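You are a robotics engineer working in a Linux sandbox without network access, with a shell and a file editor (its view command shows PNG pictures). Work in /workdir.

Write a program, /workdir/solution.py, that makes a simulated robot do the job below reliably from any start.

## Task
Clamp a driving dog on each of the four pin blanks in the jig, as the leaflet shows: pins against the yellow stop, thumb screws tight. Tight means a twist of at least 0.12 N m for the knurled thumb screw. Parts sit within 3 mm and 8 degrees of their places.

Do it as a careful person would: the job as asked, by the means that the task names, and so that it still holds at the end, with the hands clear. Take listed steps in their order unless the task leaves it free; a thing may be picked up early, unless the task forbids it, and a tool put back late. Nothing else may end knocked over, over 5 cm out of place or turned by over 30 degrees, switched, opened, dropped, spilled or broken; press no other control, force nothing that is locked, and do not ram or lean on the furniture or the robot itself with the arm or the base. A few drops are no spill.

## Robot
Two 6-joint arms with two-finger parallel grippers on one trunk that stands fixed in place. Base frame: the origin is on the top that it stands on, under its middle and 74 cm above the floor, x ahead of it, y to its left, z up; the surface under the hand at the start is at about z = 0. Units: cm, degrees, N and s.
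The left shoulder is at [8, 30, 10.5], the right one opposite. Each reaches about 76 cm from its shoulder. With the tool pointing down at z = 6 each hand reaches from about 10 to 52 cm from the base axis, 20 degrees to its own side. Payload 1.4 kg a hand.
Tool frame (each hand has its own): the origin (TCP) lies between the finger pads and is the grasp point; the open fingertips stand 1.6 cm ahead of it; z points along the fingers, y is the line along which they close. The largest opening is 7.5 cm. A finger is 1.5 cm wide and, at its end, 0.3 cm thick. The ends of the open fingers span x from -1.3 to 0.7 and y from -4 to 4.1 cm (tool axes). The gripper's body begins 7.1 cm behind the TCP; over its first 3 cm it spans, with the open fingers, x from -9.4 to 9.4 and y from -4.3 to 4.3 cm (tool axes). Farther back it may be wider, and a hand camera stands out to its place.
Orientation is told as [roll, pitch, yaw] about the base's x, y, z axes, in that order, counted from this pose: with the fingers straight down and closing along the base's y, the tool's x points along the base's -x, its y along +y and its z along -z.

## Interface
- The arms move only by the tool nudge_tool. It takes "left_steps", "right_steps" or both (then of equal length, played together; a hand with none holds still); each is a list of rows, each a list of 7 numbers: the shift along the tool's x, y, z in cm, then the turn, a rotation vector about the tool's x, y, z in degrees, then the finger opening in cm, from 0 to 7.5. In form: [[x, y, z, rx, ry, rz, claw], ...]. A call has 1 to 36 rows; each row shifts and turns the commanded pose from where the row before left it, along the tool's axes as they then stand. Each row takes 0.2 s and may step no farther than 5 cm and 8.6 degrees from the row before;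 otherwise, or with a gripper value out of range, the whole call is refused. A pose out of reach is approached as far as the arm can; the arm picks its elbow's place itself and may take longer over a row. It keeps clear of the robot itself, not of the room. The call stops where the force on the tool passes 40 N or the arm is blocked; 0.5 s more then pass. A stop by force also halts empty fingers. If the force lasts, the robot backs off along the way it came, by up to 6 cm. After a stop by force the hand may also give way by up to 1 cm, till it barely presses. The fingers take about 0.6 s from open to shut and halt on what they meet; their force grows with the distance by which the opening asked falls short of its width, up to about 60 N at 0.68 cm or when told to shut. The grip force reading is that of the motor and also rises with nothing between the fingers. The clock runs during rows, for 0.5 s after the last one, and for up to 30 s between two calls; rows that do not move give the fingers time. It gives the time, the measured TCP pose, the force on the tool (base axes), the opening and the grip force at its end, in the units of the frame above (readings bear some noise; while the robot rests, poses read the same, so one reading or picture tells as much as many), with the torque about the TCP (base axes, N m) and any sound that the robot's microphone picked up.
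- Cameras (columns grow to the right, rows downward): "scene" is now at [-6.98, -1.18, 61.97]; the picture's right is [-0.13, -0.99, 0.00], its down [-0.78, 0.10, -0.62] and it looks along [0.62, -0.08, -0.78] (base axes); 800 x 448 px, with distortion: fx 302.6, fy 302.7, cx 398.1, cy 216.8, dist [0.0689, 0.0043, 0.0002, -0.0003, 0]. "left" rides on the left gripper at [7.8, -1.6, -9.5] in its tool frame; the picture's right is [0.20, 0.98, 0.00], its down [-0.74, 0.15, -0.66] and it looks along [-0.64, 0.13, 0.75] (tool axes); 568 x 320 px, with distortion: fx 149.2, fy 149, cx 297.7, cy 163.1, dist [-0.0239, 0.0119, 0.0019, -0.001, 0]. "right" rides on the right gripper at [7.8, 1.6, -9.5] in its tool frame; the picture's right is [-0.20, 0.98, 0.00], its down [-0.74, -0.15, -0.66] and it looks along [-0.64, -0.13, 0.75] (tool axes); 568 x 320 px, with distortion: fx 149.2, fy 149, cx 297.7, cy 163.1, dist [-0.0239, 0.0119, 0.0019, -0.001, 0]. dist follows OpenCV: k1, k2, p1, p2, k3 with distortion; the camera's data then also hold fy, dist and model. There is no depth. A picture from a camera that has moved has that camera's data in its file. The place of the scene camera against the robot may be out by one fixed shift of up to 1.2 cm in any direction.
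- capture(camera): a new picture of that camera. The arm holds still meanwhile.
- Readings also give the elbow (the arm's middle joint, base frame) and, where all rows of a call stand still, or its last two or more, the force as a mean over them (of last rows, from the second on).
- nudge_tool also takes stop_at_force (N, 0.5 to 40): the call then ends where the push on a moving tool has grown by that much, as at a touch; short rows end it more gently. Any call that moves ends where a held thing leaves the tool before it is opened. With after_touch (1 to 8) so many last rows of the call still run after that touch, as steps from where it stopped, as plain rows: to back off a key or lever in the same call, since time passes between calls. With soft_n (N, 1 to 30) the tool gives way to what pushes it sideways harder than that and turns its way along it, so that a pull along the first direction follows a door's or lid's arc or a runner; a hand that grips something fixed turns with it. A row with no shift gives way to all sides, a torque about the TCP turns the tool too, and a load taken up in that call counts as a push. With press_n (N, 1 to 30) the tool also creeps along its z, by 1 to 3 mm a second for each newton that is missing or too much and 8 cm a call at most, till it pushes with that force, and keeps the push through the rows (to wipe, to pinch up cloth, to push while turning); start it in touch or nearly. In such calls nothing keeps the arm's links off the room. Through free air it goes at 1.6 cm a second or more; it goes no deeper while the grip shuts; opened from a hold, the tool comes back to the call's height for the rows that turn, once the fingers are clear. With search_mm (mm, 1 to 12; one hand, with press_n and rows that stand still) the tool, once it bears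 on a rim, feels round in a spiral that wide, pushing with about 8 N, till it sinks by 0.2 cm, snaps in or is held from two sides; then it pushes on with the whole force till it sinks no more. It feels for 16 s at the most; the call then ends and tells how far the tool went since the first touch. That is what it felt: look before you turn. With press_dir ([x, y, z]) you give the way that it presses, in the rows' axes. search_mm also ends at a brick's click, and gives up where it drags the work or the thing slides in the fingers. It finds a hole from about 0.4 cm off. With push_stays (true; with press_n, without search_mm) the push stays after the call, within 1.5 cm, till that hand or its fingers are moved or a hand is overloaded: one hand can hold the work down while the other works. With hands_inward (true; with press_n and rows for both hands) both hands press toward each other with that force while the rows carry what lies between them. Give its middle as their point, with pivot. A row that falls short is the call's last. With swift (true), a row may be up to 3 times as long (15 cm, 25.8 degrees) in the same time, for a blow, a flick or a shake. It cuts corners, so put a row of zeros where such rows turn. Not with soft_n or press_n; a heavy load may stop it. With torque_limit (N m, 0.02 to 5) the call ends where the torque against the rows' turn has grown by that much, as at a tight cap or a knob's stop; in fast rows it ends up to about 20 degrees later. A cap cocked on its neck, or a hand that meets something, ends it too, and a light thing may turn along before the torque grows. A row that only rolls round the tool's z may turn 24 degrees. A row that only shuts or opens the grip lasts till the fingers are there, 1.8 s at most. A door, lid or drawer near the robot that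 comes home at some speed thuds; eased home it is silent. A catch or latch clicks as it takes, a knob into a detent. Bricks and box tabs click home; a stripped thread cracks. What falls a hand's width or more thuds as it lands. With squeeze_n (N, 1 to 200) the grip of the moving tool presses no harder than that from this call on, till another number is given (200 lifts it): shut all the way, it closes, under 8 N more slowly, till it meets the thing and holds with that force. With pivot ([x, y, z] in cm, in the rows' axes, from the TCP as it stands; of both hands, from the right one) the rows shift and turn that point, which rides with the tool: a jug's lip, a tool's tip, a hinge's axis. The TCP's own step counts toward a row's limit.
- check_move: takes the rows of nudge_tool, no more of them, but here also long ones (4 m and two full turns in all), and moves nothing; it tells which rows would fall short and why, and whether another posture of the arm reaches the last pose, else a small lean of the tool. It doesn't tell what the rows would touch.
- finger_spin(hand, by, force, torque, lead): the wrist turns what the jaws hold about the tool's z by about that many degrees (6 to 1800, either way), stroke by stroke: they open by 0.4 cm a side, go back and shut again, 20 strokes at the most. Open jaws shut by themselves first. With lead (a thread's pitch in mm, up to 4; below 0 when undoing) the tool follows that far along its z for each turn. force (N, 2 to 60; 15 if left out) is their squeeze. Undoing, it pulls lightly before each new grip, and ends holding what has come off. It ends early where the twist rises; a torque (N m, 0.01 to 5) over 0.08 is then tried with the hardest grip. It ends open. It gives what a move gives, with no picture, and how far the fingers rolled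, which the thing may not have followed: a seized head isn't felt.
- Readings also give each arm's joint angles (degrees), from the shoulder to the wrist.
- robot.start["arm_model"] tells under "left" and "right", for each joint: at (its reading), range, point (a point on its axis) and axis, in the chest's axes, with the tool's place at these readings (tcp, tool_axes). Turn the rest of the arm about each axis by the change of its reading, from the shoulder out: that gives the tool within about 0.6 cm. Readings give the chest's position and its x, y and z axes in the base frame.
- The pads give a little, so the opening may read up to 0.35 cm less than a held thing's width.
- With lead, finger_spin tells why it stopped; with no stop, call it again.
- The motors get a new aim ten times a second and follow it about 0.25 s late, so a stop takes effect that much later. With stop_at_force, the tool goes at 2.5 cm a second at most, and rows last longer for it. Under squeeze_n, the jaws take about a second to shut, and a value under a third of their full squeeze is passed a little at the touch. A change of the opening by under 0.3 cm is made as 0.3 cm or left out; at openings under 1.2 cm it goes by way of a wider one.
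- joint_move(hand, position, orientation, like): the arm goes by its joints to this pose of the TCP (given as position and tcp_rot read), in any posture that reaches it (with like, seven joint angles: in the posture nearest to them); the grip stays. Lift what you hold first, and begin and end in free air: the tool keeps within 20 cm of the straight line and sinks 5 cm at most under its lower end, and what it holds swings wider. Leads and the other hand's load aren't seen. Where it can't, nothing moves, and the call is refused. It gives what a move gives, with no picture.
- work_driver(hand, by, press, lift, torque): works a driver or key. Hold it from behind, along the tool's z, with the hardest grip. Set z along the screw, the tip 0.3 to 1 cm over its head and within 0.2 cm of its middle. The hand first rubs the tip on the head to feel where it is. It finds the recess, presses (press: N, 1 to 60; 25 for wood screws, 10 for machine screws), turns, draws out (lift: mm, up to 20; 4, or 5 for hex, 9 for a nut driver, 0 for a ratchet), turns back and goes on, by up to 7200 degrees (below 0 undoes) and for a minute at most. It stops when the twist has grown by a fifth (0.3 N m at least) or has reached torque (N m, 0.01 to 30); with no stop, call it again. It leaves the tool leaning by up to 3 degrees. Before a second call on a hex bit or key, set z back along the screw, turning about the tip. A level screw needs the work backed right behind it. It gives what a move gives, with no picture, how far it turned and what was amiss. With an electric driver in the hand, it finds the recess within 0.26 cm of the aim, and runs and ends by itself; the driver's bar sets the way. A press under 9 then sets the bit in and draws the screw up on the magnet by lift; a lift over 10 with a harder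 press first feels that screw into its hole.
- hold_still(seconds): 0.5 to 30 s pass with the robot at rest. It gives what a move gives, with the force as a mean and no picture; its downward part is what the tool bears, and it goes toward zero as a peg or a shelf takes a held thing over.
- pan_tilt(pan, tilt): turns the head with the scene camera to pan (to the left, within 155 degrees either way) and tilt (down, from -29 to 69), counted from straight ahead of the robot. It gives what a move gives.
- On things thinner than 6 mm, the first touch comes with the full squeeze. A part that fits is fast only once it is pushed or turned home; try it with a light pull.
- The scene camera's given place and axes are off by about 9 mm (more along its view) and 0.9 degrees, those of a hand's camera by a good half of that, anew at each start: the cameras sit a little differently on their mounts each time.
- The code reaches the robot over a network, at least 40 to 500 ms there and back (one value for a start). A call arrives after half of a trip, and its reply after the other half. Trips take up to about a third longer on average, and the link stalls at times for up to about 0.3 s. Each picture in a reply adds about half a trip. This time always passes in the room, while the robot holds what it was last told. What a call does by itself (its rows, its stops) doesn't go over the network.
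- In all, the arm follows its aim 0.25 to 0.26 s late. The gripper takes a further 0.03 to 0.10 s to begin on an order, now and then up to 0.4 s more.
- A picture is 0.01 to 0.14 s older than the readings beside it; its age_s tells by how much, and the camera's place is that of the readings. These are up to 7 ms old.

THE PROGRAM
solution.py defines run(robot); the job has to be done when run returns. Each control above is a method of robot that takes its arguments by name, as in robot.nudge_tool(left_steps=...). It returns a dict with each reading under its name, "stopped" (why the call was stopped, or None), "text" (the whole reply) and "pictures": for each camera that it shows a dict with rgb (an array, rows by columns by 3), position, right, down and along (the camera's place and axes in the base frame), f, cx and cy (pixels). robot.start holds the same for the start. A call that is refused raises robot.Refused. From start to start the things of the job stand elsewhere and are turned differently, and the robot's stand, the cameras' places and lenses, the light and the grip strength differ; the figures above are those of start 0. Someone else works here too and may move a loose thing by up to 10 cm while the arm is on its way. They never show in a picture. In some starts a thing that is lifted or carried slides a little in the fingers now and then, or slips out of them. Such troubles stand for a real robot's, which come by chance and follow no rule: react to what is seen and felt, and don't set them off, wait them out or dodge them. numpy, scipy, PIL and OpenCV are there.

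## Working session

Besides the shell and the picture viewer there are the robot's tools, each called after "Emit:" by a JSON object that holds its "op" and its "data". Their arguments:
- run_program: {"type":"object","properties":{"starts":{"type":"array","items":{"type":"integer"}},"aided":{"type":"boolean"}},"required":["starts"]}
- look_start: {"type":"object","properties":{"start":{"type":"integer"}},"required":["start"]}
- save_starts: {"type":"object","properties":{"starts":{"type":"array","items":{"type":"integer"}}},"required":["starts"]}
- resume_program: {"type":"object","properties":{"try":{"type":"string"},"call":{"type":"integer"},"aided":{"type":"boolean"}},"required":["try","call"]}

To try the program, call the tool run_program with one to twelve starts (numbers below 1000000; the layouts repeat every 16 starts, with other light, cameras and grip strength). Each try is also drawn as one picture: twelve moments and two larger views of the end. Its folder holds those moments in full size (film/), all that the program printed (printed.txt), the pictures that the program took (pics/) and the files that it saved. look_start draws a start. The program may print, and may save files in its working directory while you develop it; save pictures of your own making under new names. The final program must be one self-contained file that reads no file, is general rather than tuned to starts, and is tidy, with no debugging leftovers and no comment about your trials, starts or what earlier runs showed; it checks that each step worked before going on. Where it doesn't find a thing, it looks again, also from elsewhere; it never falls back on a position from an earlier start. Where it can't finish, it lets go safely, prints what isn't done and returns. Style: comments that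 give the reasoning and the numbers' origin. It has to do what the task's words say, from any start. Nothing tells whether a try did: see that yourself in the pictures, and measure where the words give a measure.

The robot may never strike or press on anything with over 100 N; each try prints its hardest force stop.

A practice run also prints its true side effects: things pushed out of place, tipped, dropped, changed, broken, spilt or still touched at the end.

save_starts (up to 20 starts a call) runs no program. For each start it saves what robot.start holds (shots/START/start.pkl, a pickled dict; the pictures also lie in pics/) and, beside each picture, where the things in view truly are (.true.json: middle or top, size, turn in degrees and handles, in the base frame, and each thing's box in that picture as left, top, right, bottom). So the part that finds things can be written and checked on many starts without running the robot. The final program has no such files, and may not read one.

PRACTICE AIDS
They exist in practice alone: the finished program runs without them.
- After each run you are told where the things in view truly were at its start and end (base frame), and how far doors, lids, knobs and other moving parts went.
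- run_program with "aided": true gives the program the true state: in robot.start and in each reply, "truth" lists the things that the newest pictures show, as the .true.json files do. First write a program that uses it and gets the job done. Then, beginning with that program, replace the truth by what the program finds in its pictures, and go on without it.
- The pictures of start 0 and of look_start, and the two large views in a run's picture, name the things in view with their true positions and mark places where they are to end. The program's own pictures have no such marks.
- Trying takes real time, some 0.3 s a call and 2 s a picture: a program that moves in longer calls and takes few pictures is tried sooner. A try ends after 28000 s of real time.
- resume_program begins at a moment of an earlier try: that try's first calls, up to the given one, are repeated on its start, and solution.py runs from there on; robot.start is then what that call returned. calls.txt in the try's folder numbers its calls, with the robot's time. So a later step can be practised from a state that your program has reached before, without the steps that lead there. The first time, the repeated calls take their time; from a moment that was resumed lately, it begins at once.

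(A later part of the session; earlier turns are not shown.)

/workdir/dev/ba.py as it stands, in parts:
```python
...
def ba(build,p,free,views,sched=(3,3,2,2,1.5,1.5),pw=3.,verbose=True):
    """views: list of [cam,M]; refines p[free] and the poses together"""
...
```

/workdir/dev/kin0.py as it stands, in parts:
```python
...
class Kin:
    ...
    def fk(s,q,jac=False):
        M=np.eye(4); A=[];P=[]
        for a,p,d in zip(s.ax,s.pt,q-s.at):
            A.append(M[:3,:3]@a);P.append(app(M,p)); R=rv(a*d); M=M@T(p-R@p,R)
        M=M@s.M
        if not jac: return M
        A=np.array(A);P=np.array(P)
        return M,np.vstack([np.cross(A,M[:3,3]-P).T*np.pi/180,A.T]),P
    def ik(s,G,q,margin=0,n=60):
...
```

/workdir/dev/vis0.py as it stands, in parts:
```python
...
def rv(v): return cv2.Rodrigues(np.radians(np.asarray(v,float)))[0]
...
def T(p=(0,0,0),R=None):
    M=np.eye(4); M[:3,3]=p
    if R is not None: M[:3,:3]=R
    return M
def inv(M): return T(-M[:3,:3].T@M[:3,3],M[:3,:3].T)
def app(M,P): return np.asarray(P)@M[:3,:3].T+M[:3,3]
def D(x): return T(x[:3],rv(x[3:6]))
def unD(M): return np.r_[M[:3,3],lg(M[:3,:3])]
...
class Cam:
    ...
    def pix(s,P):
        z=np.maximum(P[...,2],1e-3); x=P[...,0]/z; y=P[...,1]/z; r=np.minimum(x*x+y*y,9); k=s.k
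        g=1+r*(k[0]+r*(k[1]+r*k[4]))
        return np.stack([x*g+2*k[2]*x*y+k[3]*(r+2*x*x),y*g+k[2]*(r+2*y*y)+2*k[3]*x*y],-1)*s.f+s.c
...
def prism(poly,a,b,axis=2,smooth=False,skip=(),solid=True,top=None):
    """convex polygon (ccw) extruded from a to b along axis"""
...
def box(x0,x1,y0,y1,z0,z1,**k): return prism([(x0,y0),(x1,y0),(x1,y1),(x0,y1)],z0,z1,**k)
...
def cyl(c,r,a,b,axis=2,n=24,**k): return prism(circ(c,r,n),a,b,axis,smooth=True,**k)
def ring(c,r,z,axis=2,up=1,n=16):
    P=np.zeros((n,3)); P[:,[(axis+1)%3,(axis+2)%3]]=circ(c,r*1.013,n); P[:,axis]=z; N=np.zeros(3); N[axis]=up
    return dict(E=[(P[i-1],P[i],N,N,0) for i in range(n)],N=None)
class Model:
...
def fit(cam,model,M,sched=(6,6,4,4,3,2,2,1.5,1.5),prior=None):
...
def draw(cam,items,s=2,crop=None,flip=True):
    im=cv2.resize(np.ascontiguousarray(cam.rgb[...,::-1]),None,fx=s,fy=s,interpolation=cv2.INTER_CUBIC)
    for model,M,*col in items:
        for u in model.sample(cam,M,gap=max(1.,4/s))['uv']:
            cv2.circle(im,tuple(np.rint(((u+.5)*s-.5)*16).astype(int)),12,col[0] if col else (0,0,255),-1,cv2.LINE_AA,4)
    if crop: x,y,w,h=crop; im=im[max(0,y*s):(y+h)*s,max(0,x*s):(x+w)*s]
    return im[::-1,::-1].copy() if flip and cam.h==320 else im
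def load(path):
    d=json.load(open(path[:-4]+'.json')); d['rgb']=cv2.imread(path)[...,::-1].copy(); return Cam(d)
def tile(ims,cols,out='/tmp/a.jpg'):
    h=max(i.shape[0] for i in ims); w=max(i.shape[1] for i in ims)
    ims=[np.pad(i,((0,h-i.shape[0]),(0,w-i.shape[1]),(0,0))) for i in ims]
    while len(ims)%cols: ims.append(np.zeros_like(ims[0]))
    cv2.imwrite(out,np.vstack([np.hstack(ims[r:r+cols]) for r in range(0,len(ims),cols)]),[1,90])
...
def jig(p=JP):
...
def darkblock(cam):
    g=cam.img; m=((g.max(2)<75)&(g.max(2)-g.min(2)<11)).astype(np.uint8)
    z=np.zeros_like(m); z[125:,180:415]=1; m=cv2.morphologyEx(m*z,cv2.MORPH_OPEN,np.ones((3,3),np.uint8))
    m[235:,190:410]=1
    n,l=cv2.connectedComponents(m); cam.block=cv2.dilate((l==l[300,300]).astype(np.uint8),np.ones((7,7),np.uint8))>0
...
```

View /tmp/a.jpg

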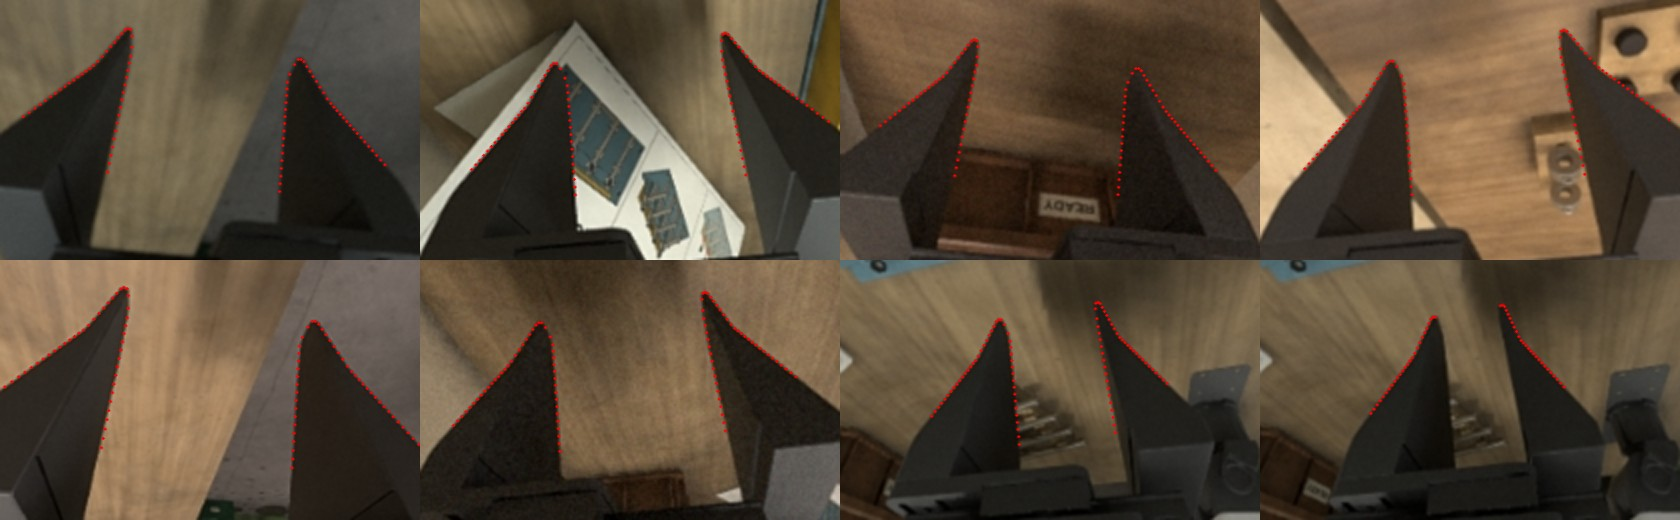

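```bash
cd /workdir/dev; cat > parts.py <<'EOF'
from kin0 import *
from ba import ba
np.set_printoptions(precision=2,suppress=True,linewidth=200)
DP=dict(bx=5.75,by=5.25,bz=2.8,s=3.2,R=1.55,t=.7,zc=5.05,bore=.65,br=.55,top=6.9,hr=.3,tr=.3)
def dogs(p):
    g=type('g',(),p); P=[box(-g.bx,g.bx,-g.by,g.by,0,g.bz)]
    for x in (-g.s,g.s):
        for y in (-g.s,g.s):
            P+=[cyl((g.zc,x),g.R,y-g.t,y+g.t,1),ring((g.zc,x),g.bore,y+g.t,1,1),ring((g.zc,x),g.bore,y-g.t,1,-1),cyl((x,y),g.br,g.zc+1.4,g.top,n=16,skip=('a',)),ring((x,y),g.hr,g.top),cyl((x,y),g.tr,g.bz,g.zc-1.5,n=12,skip=('a','b'))]
    return Model(P)
SP=dict(bx=4.5,bz=1.7,s=2.6,R=1.1,z0=2.2,top=3.2)
def screws(p):
    g=type('g',(),p); P=[box(-g.bx,g.bx,-g.bx,g.bx,0,g.bz)]
    for x in (-g.s,g.s):
        for y in (-g.s,g.s): P+=[cyl((x,y),g.R,g.z0,g.top)]
    return Model(P)
RP=dict(bx=8.2,by=5.,bz=.8,s=4.2,r=.6,L=7.5,zc=2.6,vy0=3.6,vy1=5.,vw=1.3,vi=1.0,vz=2.7,vb=1.75)
def rest(p):
    g=type('g',(),p); P=[box(-g.bx,g.bx,-g.by,g.by,0,g.bz)]
    for k in range(4):
        x=(k-1.5)*g.s; P.append(cyl((g.zc,x),g.r,-g.L,g.L,1,n=16))
        for a,b in ((g.vy0,g.vy1),(-g.vy1,-g.vy0)):
            P.append(prism([(g.bz,x),(g.vb,x),(g.vz,x+g.vi),(g.vz,x+g.vw),(g.bz,x+g.vw)],a,b,1,skip=(('a',0),('b',0),('s',0))))
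            P.append(prism([(g.bz,x-g.vw),(g.vz,x-g.vw),(g.vz,x-g.vi),(g.vb,x),(g.bz,x)],a,b,1,skip=(('a',3),('b',3),('s',3),('s',4))))
    return Model(P)
def multi(c,m,M0,sig,n=25,seed=0):
    rng=np.random.default_rng(seed)
    return max((fit(c,m,M0@D(rng.normal(0,1,6)*sig),sched=(4,3,3,2,2,1.5)) for k in range(n)),key=lambda t:t[1])
EOF
cat > /tmp/m.py <<'EOF'
import sys; sys.path.insert(0,'/workdir/dev')
from parts import *
import pickle
P,NOM,X=pickle.load(open('fing.pkl','rb')); pj,_,_=pickle.load(open('jig2.pkl','rb')); J=jig(pj)
st=pickle.load(open('/workdir/shots/4/start.pkl','rb')); K=Kin(st,'right')
def truecam(c):
    Tr=c.given@NOM['right']; a=Tr[:3,3]-K.pt[0]; az=np.degrees(np.arctan2(a[1],a[0])); yaw=np.degrees(np.arctan2(Tr[1,1],Tr[0,1]))-90
    q,e=K.ik(Tr,[az,15,90,75,90,(az-yaw+180)%360-180]); return K.fk(q+[-.31,.91,-.48,-.95,-.61,.55])@D([.71,.54,-1.31,-.09,.21,.51])@inv(NOM['right'])
out={}
for name,build,p,W,ns,free in (('dog',dogs,DP,T((37.5,-43.5,0),rv((0,0,-67.5))),(4,10,13,20,32,34),'bx by bz R t zc bore br hr tr'),('screw',screws,SP,T((22.1,-40.9,0),rv((0,0,-80))),(4,7,13,15,18),'bx bz R z0')):
    V=[]
    for n in ns:
        c=load(f'/workdir/runs/003_start4/pics/{n:03d}_right.png'); darkblock(c); C=truecam(c)
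        M,q=multi(c,build(p),inv(C)@W,[.4,.4,.1,.2,.2,1.5]); V.append([c,M]); print(n,round(q,2),unD(C@M))
    p,q=ba(build,p,free.split(),V,sched=(2,2,2,1.5,1.5,1,1)); out[name]=(p,V)
    for c,M in V: print(unD(truecam(c)@M))
V=[]
for (t,r),s,o in pickle.load(open('/workdir/runs/005_start4/log.pkl','rb')):
    if t=='pins':
        c=Cam(o['pictures'][s]); darkblock(c); C=c.given@NOM['left']@inv(NOM['left']@D(X[4,'left']))
        M,q=multi(c,rest(RP),inv(C)@T((33.4,25.6,0),rv((0,0,-73))),[.6,.6,.5,2,2,2],60); V.append([c,M]); print(round(q,2),unD(C@M))
p,q=ba(rest,RP,'bx by bz vy0 vy1 vw vi vz vb r L'.split(),V,sched=(3,3,2,2,2,1.5,1.5)); out['rest']=(p,V)
pickle.dump(out,open('parts.pkl','wb'))
ims=[]
for name,build,ks in (('dog',dogs,(1,2)),('screw',screws,(1,2)),('rest',rest,(3,4))):
    p,V=out[name]
    for k in ks:
        c,M=V[k]; u=c.pix(app(M,[0,0,2.5])).astype(int); s=3 if name=='rest' else 4; ims.append(draw(c,[(build(p),M)],s,(max(0,u[0]-300//s),max(0,u[1]-270//s),600//s,540//s)))
tile(ims,3)
EOF
export OPENBLAS_NUM_THREADS=1 MALLOC_TRIM_THRESHOLD_=1000000000 MALLOC_MMAP_THRESHOLD_=1000000000; time python3 /tmp/m.py
```

```text
4 0.52 [ 37.86 -43.47  -0.25  -1.02   0.69 -68.07]
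10 0.53 [ 37.94 -43.35  -0.17  -0.25   1.79 -67.35]
13 0.51 [ 37.91 -43.56  -0.22  -0.68   0.29 -67.77]
20 0.55 [ 37.89 -43.66  -0.35  -0.88   0.79 -68.09]
32 0.56 [ 37.81 -43.62  -0.3   -0.97   0.56 -68.3 ]
34 0.58 [ 37.68 -43.61  -0.29  -0.98   1.   -68.12]
{'bx': 5.754, 'by': 5.262, 'bz': 2.771, 's': 3.2, 'R': 1.701, 't': 0.682, 'zc': 4.993, 'bore': 0.782, 'br': 0.647, 'top': 6.9, 'hr': 0.302, 'tr': 0.401}
[0.56 0.59 0.62 0.61 0.62 0.61]
[ 37.98 -43.41  -0.38  -0.45   0.69 -67.66]
[ 37.99 -43.37  -0.26  -0.48   0.75 -67.44]
[ 37.91 -43.56  -0.23  -0.7    0.64 -67.82]
[ 37.9  -43.68  -0.34  -0.88   0.82 -68.05]
[ 37.82 -43.65  -0.32  -0.9    0.67 -68.26]
[ 37.7  -43.64  -0.29  -0.97   1.07 -68.1 ]
4 0.86 [ 22.54 -40.69  -0.12  -0.64   0.72 -80.09]
7 0.79 [ 22.59 -40.69  -0.09  -0.5    0.43 -80.02]
13 0.76 [ 22.35 -40.86  -0.22  -1.84   0.76 -80.08]
15 0.83 [ 22.48 -40.99  -0.27  -1.23   0.93 -80.08]
18 0.73 [ 22.62 -41.17  -0.41  -1.29   0.47 -80.02]
{'bx': 4.489, 'bz': 1.723, 's': 2.6, 'R': 1.089, 'z0': 2.199, 'top': 3.2}
[0.85 0.78 0.79 0.83 0.76]
[ 22.52 -40.69  -0.07  -0.88   0.91 -80.11]
[ 22.58 -40.69  -0.07  -0.64   0.52 -80.03]
[ 22.41 -40.82  -0.16  -1.46   0.93 -80.25]
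[ 22.5  -40.88  -0.19  -1.11   0.88 -80.08]
[ 22.62 -41.04  -0.33  -1.24   0.57 -79.93]
0.38 [ 33.8   25.13  -0.1   -0.72  -2.24 -74.3 ]
0.42 [ 33.73  25.43  -0.11   0.1   -1.95 -74.18]
0.42 [ 33.7   24.75  -0.17  -1.72  -2.43 -74.84]
0.44 [ 33.65  25.62   0.17   0.86  -1.23 -74.07]
0.45 [ 33.63  25.36  -0.34  -0.67  -1.81 -74.74]
{'bx': 8.149, 'by': 5.026, 'bz': 0.78, 's': 4.2, 'r': 0.599, 'L': 7.464, 'zc': 2.6, 'vy0': 3.429, 'vy1': 4.989, 'vw': 1.371, 'vi': 0.693, 'vz': 2.658, 'vb': 1.12}
[0.48 0.54 0.61 0.62 0.65]
real	0m34.971s
user	0m32.512s
sys	0m2.287s
```

View /tmp/a.jpg

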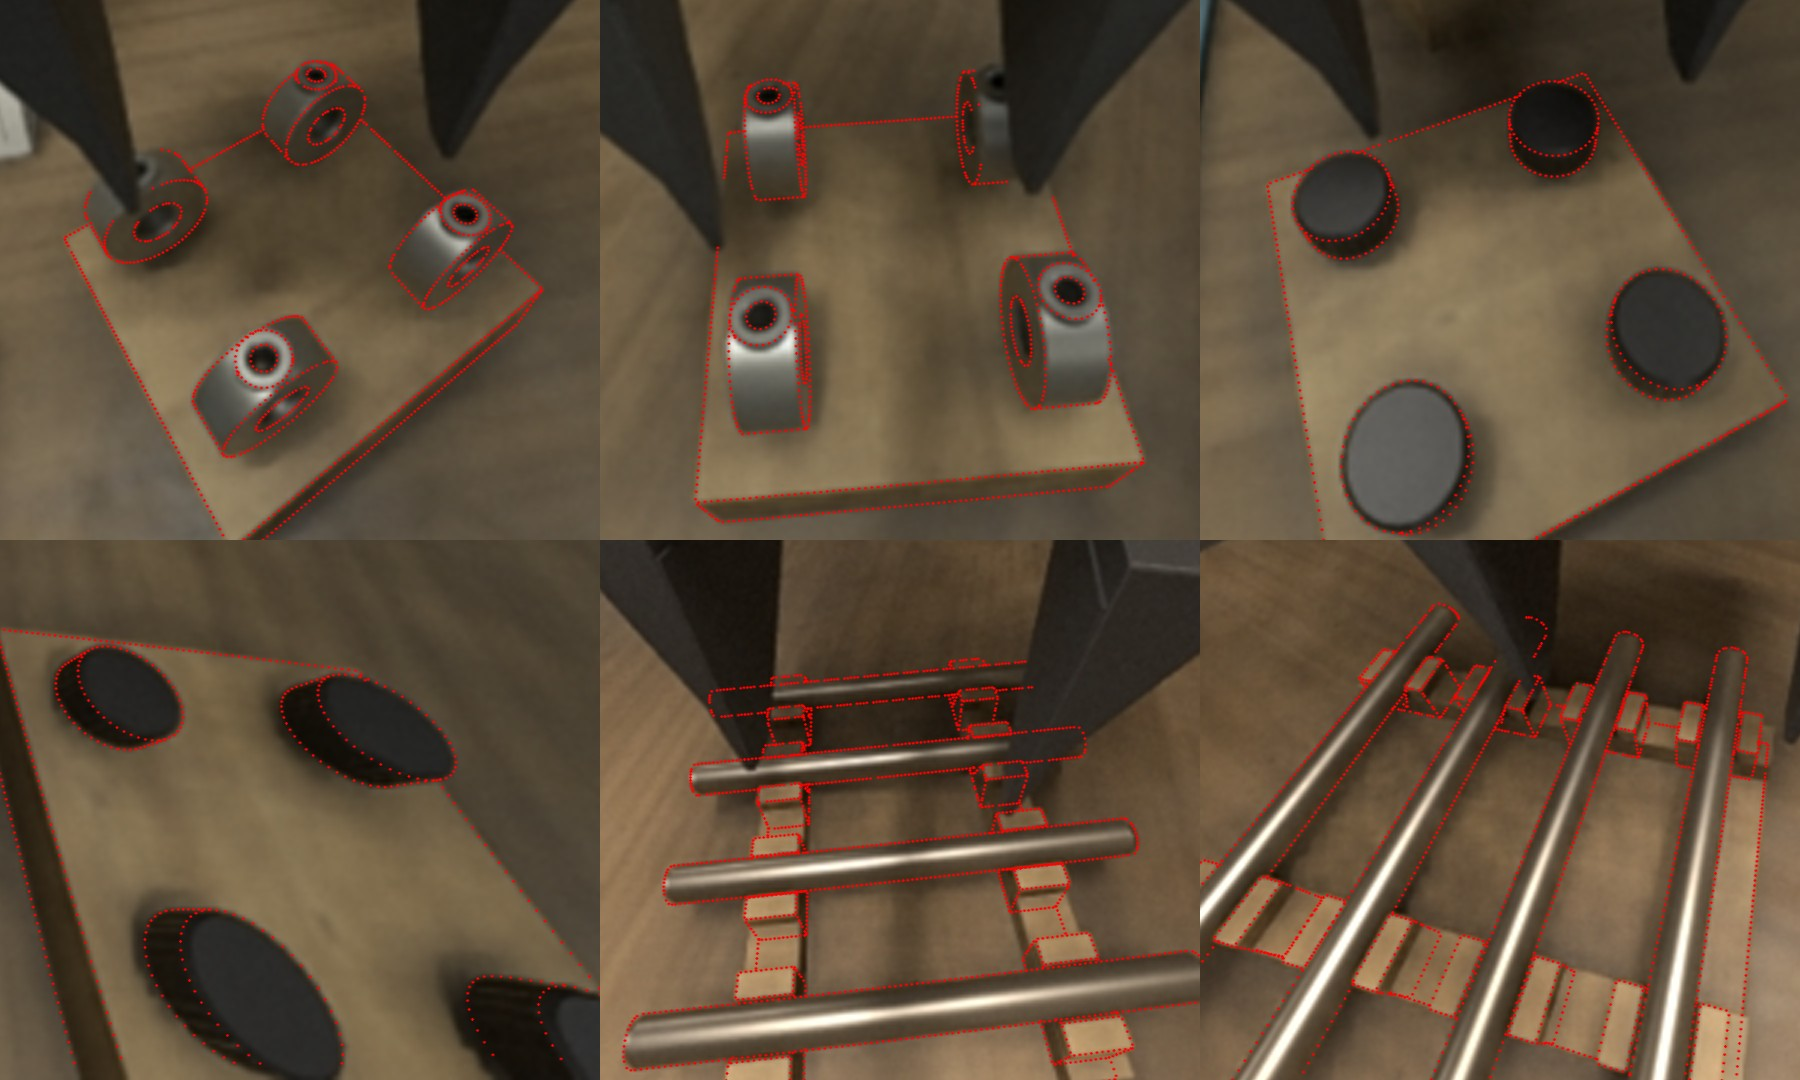

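Emit:
{"op": "save_starts", "data": {"starts": [16,17,18,19,22,28,30,31,32,34,35,38,44,46,47,21,23,25,26,29]}}

```text
shots/16: start.pkl, pics/000_scene.true.json, pics/000_right.true.json, pics/000_left.true.json
shots/17: start.pkl, pics/000_scene.true.json, pics/000_right.true.json, pics/000_left.true.json
shots/18: start.pkl, pics/000_scene.true.json, pics/000_right.true.json, pics/000_left.true.json
shots/19: start.pkl, pics/000_scene.true.json, pics/000_right.true.json, pics/000_left.true.json
shots/22: start.pkl, pics/000_scene.true.json, pics/000_right.true.json, pics/000_left.true.json
shots/28: start.pkl, pics/000_scene.true.json, pics/000_right.true.json, pics/000_left.true.json
shots/30: start.pkl, pics/000_scene.true.json, pics/000_right.true.json, pics/000_left.true.json
shots/31: start.pkl, pics/000_scene.true.json, pics/000_right.true.json, pics/000_left.true.json
shots/32: start.pkl, pics/000_scene.true.json, pics/000_right.true.json, pics/000_left.true.json
shots/34: start.pkl, pics/000_scene.true.json, pics/000_right.true.json, pics/000_left.true.json
shots/35: start.pkl, pics/000_scene.true.json, pics/000_right.true.json, pics/000_left.true.json
shots/38: start.pkl, pics/000_scene.true.json, pics/000_right.true.json, pics/000_left.true.json
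shots/44: start.pkl, pics/000_scene.true.json, pics/000_right.true.json, pics/000_left.true.json
shots/46: start.pkl, pics/000_scene.true.json, pics/000_right.true.json, pics/000_left.true.json
shots/47: start.pkl, pics/000_scene.true.json, pics/000_right.true.json, pics/000_left.true.json
shots/21: start.pkl, pics/000_scene.true.json, pics/000_right.true.json, pics/000_left.true.json
shots/23: start.pkl, pics/000_scene.true.json, pics/000_right.true.json, pics/000_left.true.json
shots/25: start.pkl, pics/000_scene.true.json, pics/000_right.true.json, pics/000_left.true.json
shots/26: start.pkl, pics/000_scene.true.json, pics/000_right.true.json, pics/000_left.true.json
shots/29: start.pkl, pics/000_scene.true.json, pics/000_right.true.json, pics/000_left.true.json
```

```bash
cd /workdir/dev; cat > /tmp/m.py <<'EOF'
import sys; sys.path.insert(0,'/workdir/dev')
from parts import *
ims=[]
for i in (0,10,8,31):
    c=load(f'/workdir/shots/{i}/pics/000_scene.png')
    L=np.log(cv2.GaussianBlur(c.img,(0,0),.6)+8)
    F=np.dstack([L.mean(2),L[...,0]-L[...,2],L[...,1]-(L[...,0]+L[...,2])/2])
    g=np.mgrid[5:40:1.,-25:20:1.].reshape(2,-1).T; uv=c.pix(app(inv(c.given),np.c_[g,0*g[:,0]])).astype(int)
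    wood=np.median(F[uv[:,1],uv[:,0]],0); print(i,wood)
    med=cv2.medianBlur((F[...,0]*40).astype(np.uint8),41)/40
    sl=np.s_[90:350,230:660] if i in(0,31) else np.s_[130:390,200:630] if i==10 else np.s_[40:300,200:630]
    gr=lambda a: np.dstack([np.clip(a,0,255).astype(np.uint8)[sl]]*3)
    ims+=[c.rgb[sl][...,::-1],gr(128+(F[...,0]-med)*200),gr(170+(F[...,1]-wood[1])*250),gr(100+(F[...,2]-wood[2])*600)]
tile(ims,4)
EOF
python3 /tmp/m.py
```

```text
0 [4.58 0.36 0.03]Traceback (most recent call last):
  File "/tmp/m.py", line 9, in <module>
    wood=np.median(F[uv[:,1],uv[:,0]],0); print(i,wood)
                   ~^^^^^^^^^^^^^^^^^
IndexError: index 449 is out of bounds for axis 0 with size 448
```

View /tmp/a.jpg

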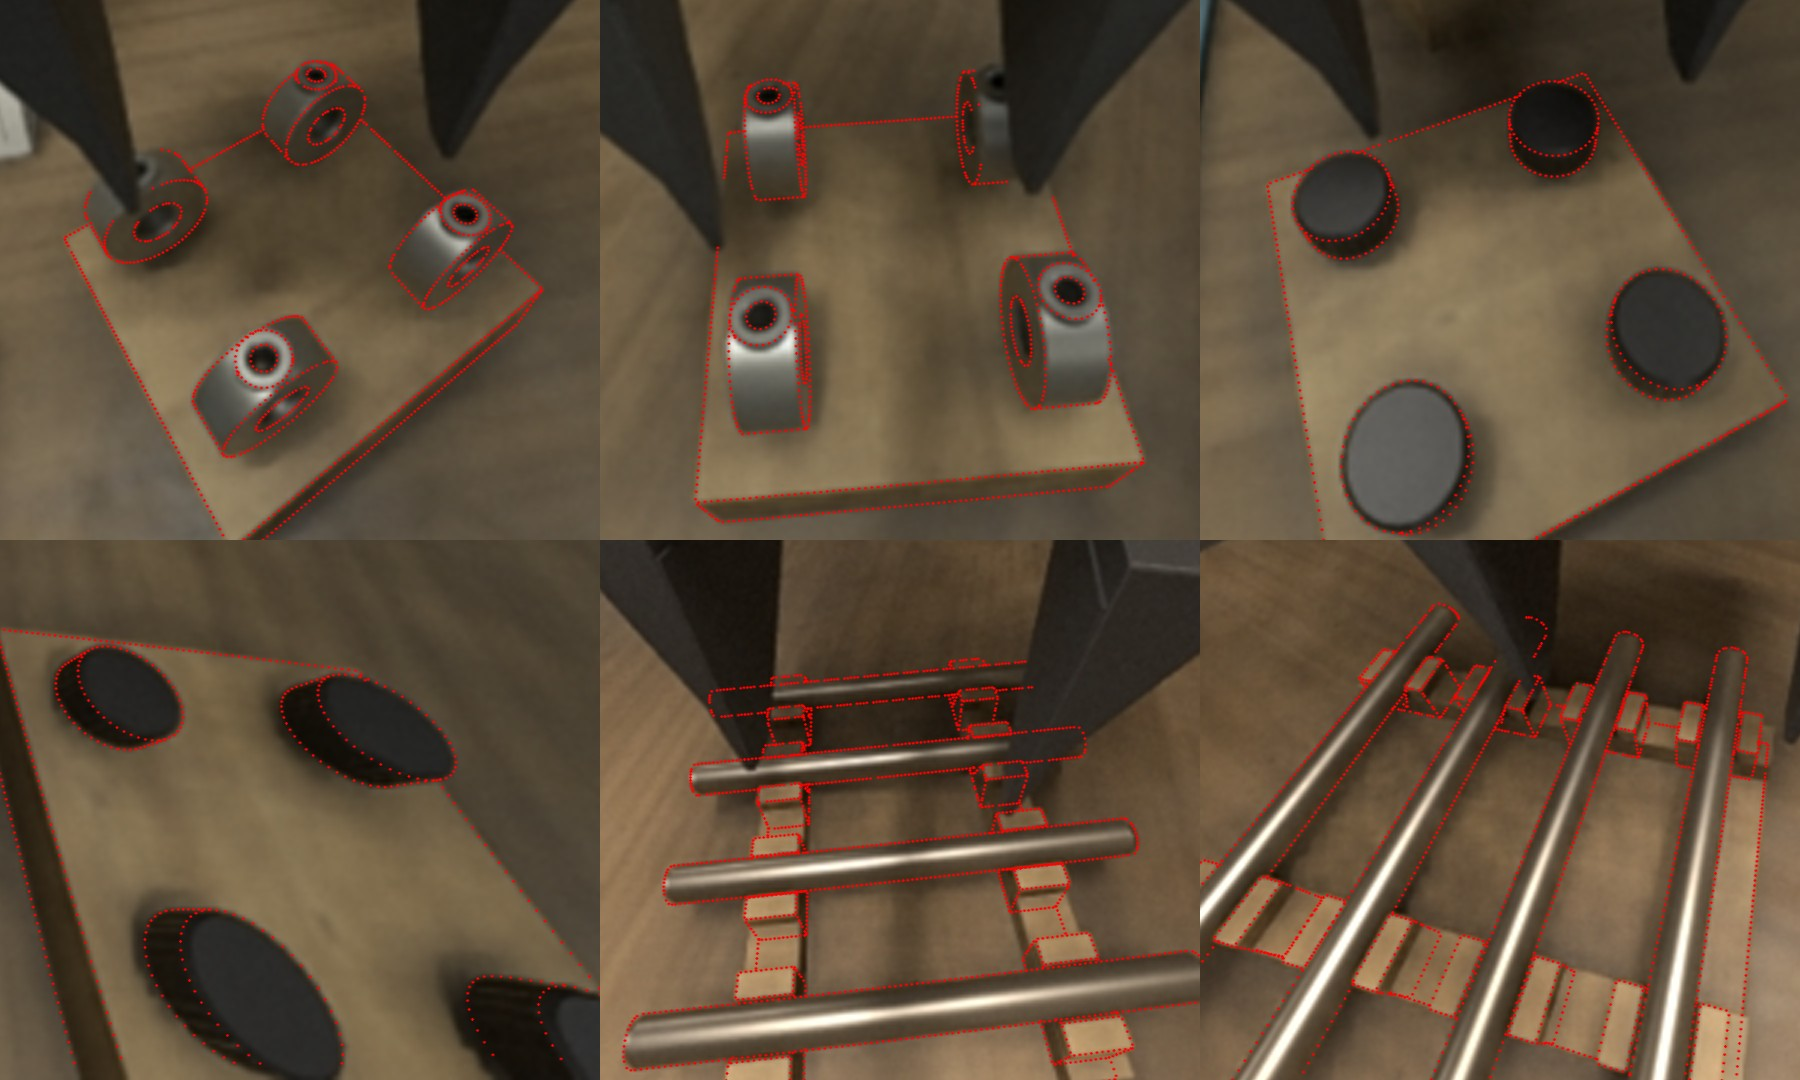

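```bash
cd /workdir; ls -la . dev runs shots | head -120; wc -l dev/*.py
```

```text
.:
total 32
drwxr-xr-x  7 agent agent 4096 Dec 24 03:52 .
drwxr-xr-x 22 root  root  4096 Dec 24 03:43 ..
drwxr-xr-x  2 agent agent 4096 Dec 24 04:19 dev
drwxr-xr-x  2 agent agent 4096 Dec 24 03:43 pics
drwxr-xr-x  7 agent agent 4096 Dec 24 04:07 runs
drwxr-xr-x 38 agent agent 4096 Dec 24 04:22 shots
-rw-r--r--  1 agent agent 2315 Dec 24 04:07 solution.py
drwxr-xr-x  3 agent agent 4096 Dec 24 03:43 start0

dev:
total 224564
drwxr-xr-x 2 agent agent     4096 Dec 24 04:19 .
drwxr-xr-x 7 agent agent     4096 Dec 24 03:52 ..
-rw-r--r-- 1 agent agent     1520 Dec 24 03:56 ba.py
-rw-r--r-- 1 agent agent     1786 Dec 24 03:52 base0.py
-rw-r--r-- 1 agent agent      812 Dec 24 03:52 e1.py
-rw-r--r-- 1 agent agent     1185 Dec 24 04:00 e2.py
-rw-r--r-- 1 agent agent      529 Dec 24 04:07 e3.py
-rw-r--r-- 1 agent agent     3372 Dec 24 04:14 fing.pkl
-rw-r--r-- 1 agent agent     3559 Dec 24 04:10 fing.py
-rw-r--r-- 1 agent agent 93167577 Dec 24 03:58 jig.pkl
-rw-r--r-- 1 agent agent 90174782 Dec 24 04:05 jig2.pkl
-rw-r--r-- 1 agent agent     1217 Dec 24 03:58 kin0.py
-rw-r--r-- 1 agent agent 46542229 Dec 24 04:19 parts.pkl
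-rw-r--r-- 1 agent agent     1583 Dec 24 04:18 parts.py
-rw-r--r-- 1 agent agent      807 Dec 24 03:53 sheet.py
-rw-r--r-- 1 agent agent    10149 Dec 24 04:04 vis0.py

runs:
total 28
drwxr-xr-x 7 agent agent 4096 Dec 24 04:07 .
drwxr-xr-x 7 agent agent 4096 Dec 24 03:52 ..
drwxr-xr-x 3 agent agent 4096 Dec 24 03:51 002_start4
drwxr-xr-x 4 agent agent 4096 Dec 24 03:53 003_start4
drwxr-xr-x 4 agent agent 4096 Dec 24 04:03 004_start4
drwxr-xr-x 4 agent agent 4096 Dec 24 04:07 005_start4
drwxr-xr-x 4 agent agent 4096 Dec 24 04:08 006_start8

shots:
total 152
drwxr-xr-x 38 agent agent 4096 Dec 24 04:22 .
drwxr-xr-x  7 agent agent 4096 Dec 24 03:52 ..
drwxr-xr-x  3 agent agent 4096 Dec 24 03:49 0
drwxr-xr-x  3 agent agent 4096 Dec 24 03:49 1
drwxr-xr-x  3 agent agent 4096 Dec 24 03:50 10
drwxr-xr-x  3 agent agent 4096 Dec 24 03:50 11
drwxr-xr-x  3 agent agent 4096 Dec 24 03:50 12
drwxr-xr-x  3 agent agent 4096 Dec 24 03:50 13
drwxr-xr-x  3 agent agent 4096 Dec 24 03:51 14
drwxr-xr-x  3 agent agent 4096 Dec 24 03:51 15
drwxr-xr-x  3 agent agent 4096 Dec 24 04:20 16
drwxr-xr-x  3 agent agent 4096 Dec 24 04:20 17
drwxr-xr-x  3 agent agent 4096 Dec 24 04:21 18
drwxr-xr-x  3 agent agent 4096 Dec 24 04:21 19
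drwxr-xr-x  3 agent agent 4096 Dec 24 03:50 2
drwxr-xr-x  3 agent agent 4096 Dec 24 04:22 21
drwxr-xr-x  3 agent agent 4096 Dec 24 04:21 22
drwxr-xr-x  3 agent agent 4096 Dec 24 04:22 23
drwxr-xr-x  3 agent agent 4096 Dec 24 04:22 25
drwxr-xr-x  3 agent agent 4096 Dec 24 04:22 26
drwxr-xr-x  3 agent agent 4096 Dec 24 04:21 28
drwxr-xr-x  3 agent agent 4096 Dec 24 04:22 29
drwxr-xr-x  3 agent agent 4096 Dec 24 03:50 3
drwxr-xr-x  3 agent agent 4096 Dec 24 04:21 30
drwxr-xr-x  3 agent agent 4096 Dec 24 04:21 31
drwxr-xr-x  3 agent agent 4096 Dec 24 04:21 32
drwxr-xr-x  3 agent agent 4096 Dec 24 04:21 34
drwxr-xr-x  3 agent agent 4096 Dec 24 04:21 35
drwxr-xr-x  3 agent agent 4096 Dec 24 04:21 38
drwxr-xr-x  3 agent agent 4096 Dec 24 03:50 4
drwxr-xr-x  3 agent agent 4096 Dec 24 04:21 44
drwxr-xr-x  3 agent agent 4096 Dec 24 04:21 46
drwxr-xr-x  3 agent agent 4096 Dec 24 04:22 47
drwxr-xr-x  3 agent agent 4096 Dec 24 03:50 5
drwxr-xr-x  3 agent agent 4096 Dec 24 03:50 6
drwxr-xr-x  3 agent agent 4096 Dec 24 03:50 7
drwxr-xr-x  3 agent agent 4096 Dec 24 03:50 8
drwxr-xr-x  3 agent agent 4096 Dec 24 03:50 9
   26 dev/ba.py
   32 dev/base0.py
   20 dev/e1.py
   21 dev/e2.py
   11 dev/e3.py
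   56 dev/fing.py
   23 dev/kin0.py
   28 dev/parts.py
   15 dev/sheet.py
  160 dev/vis0.py
  392 total
```

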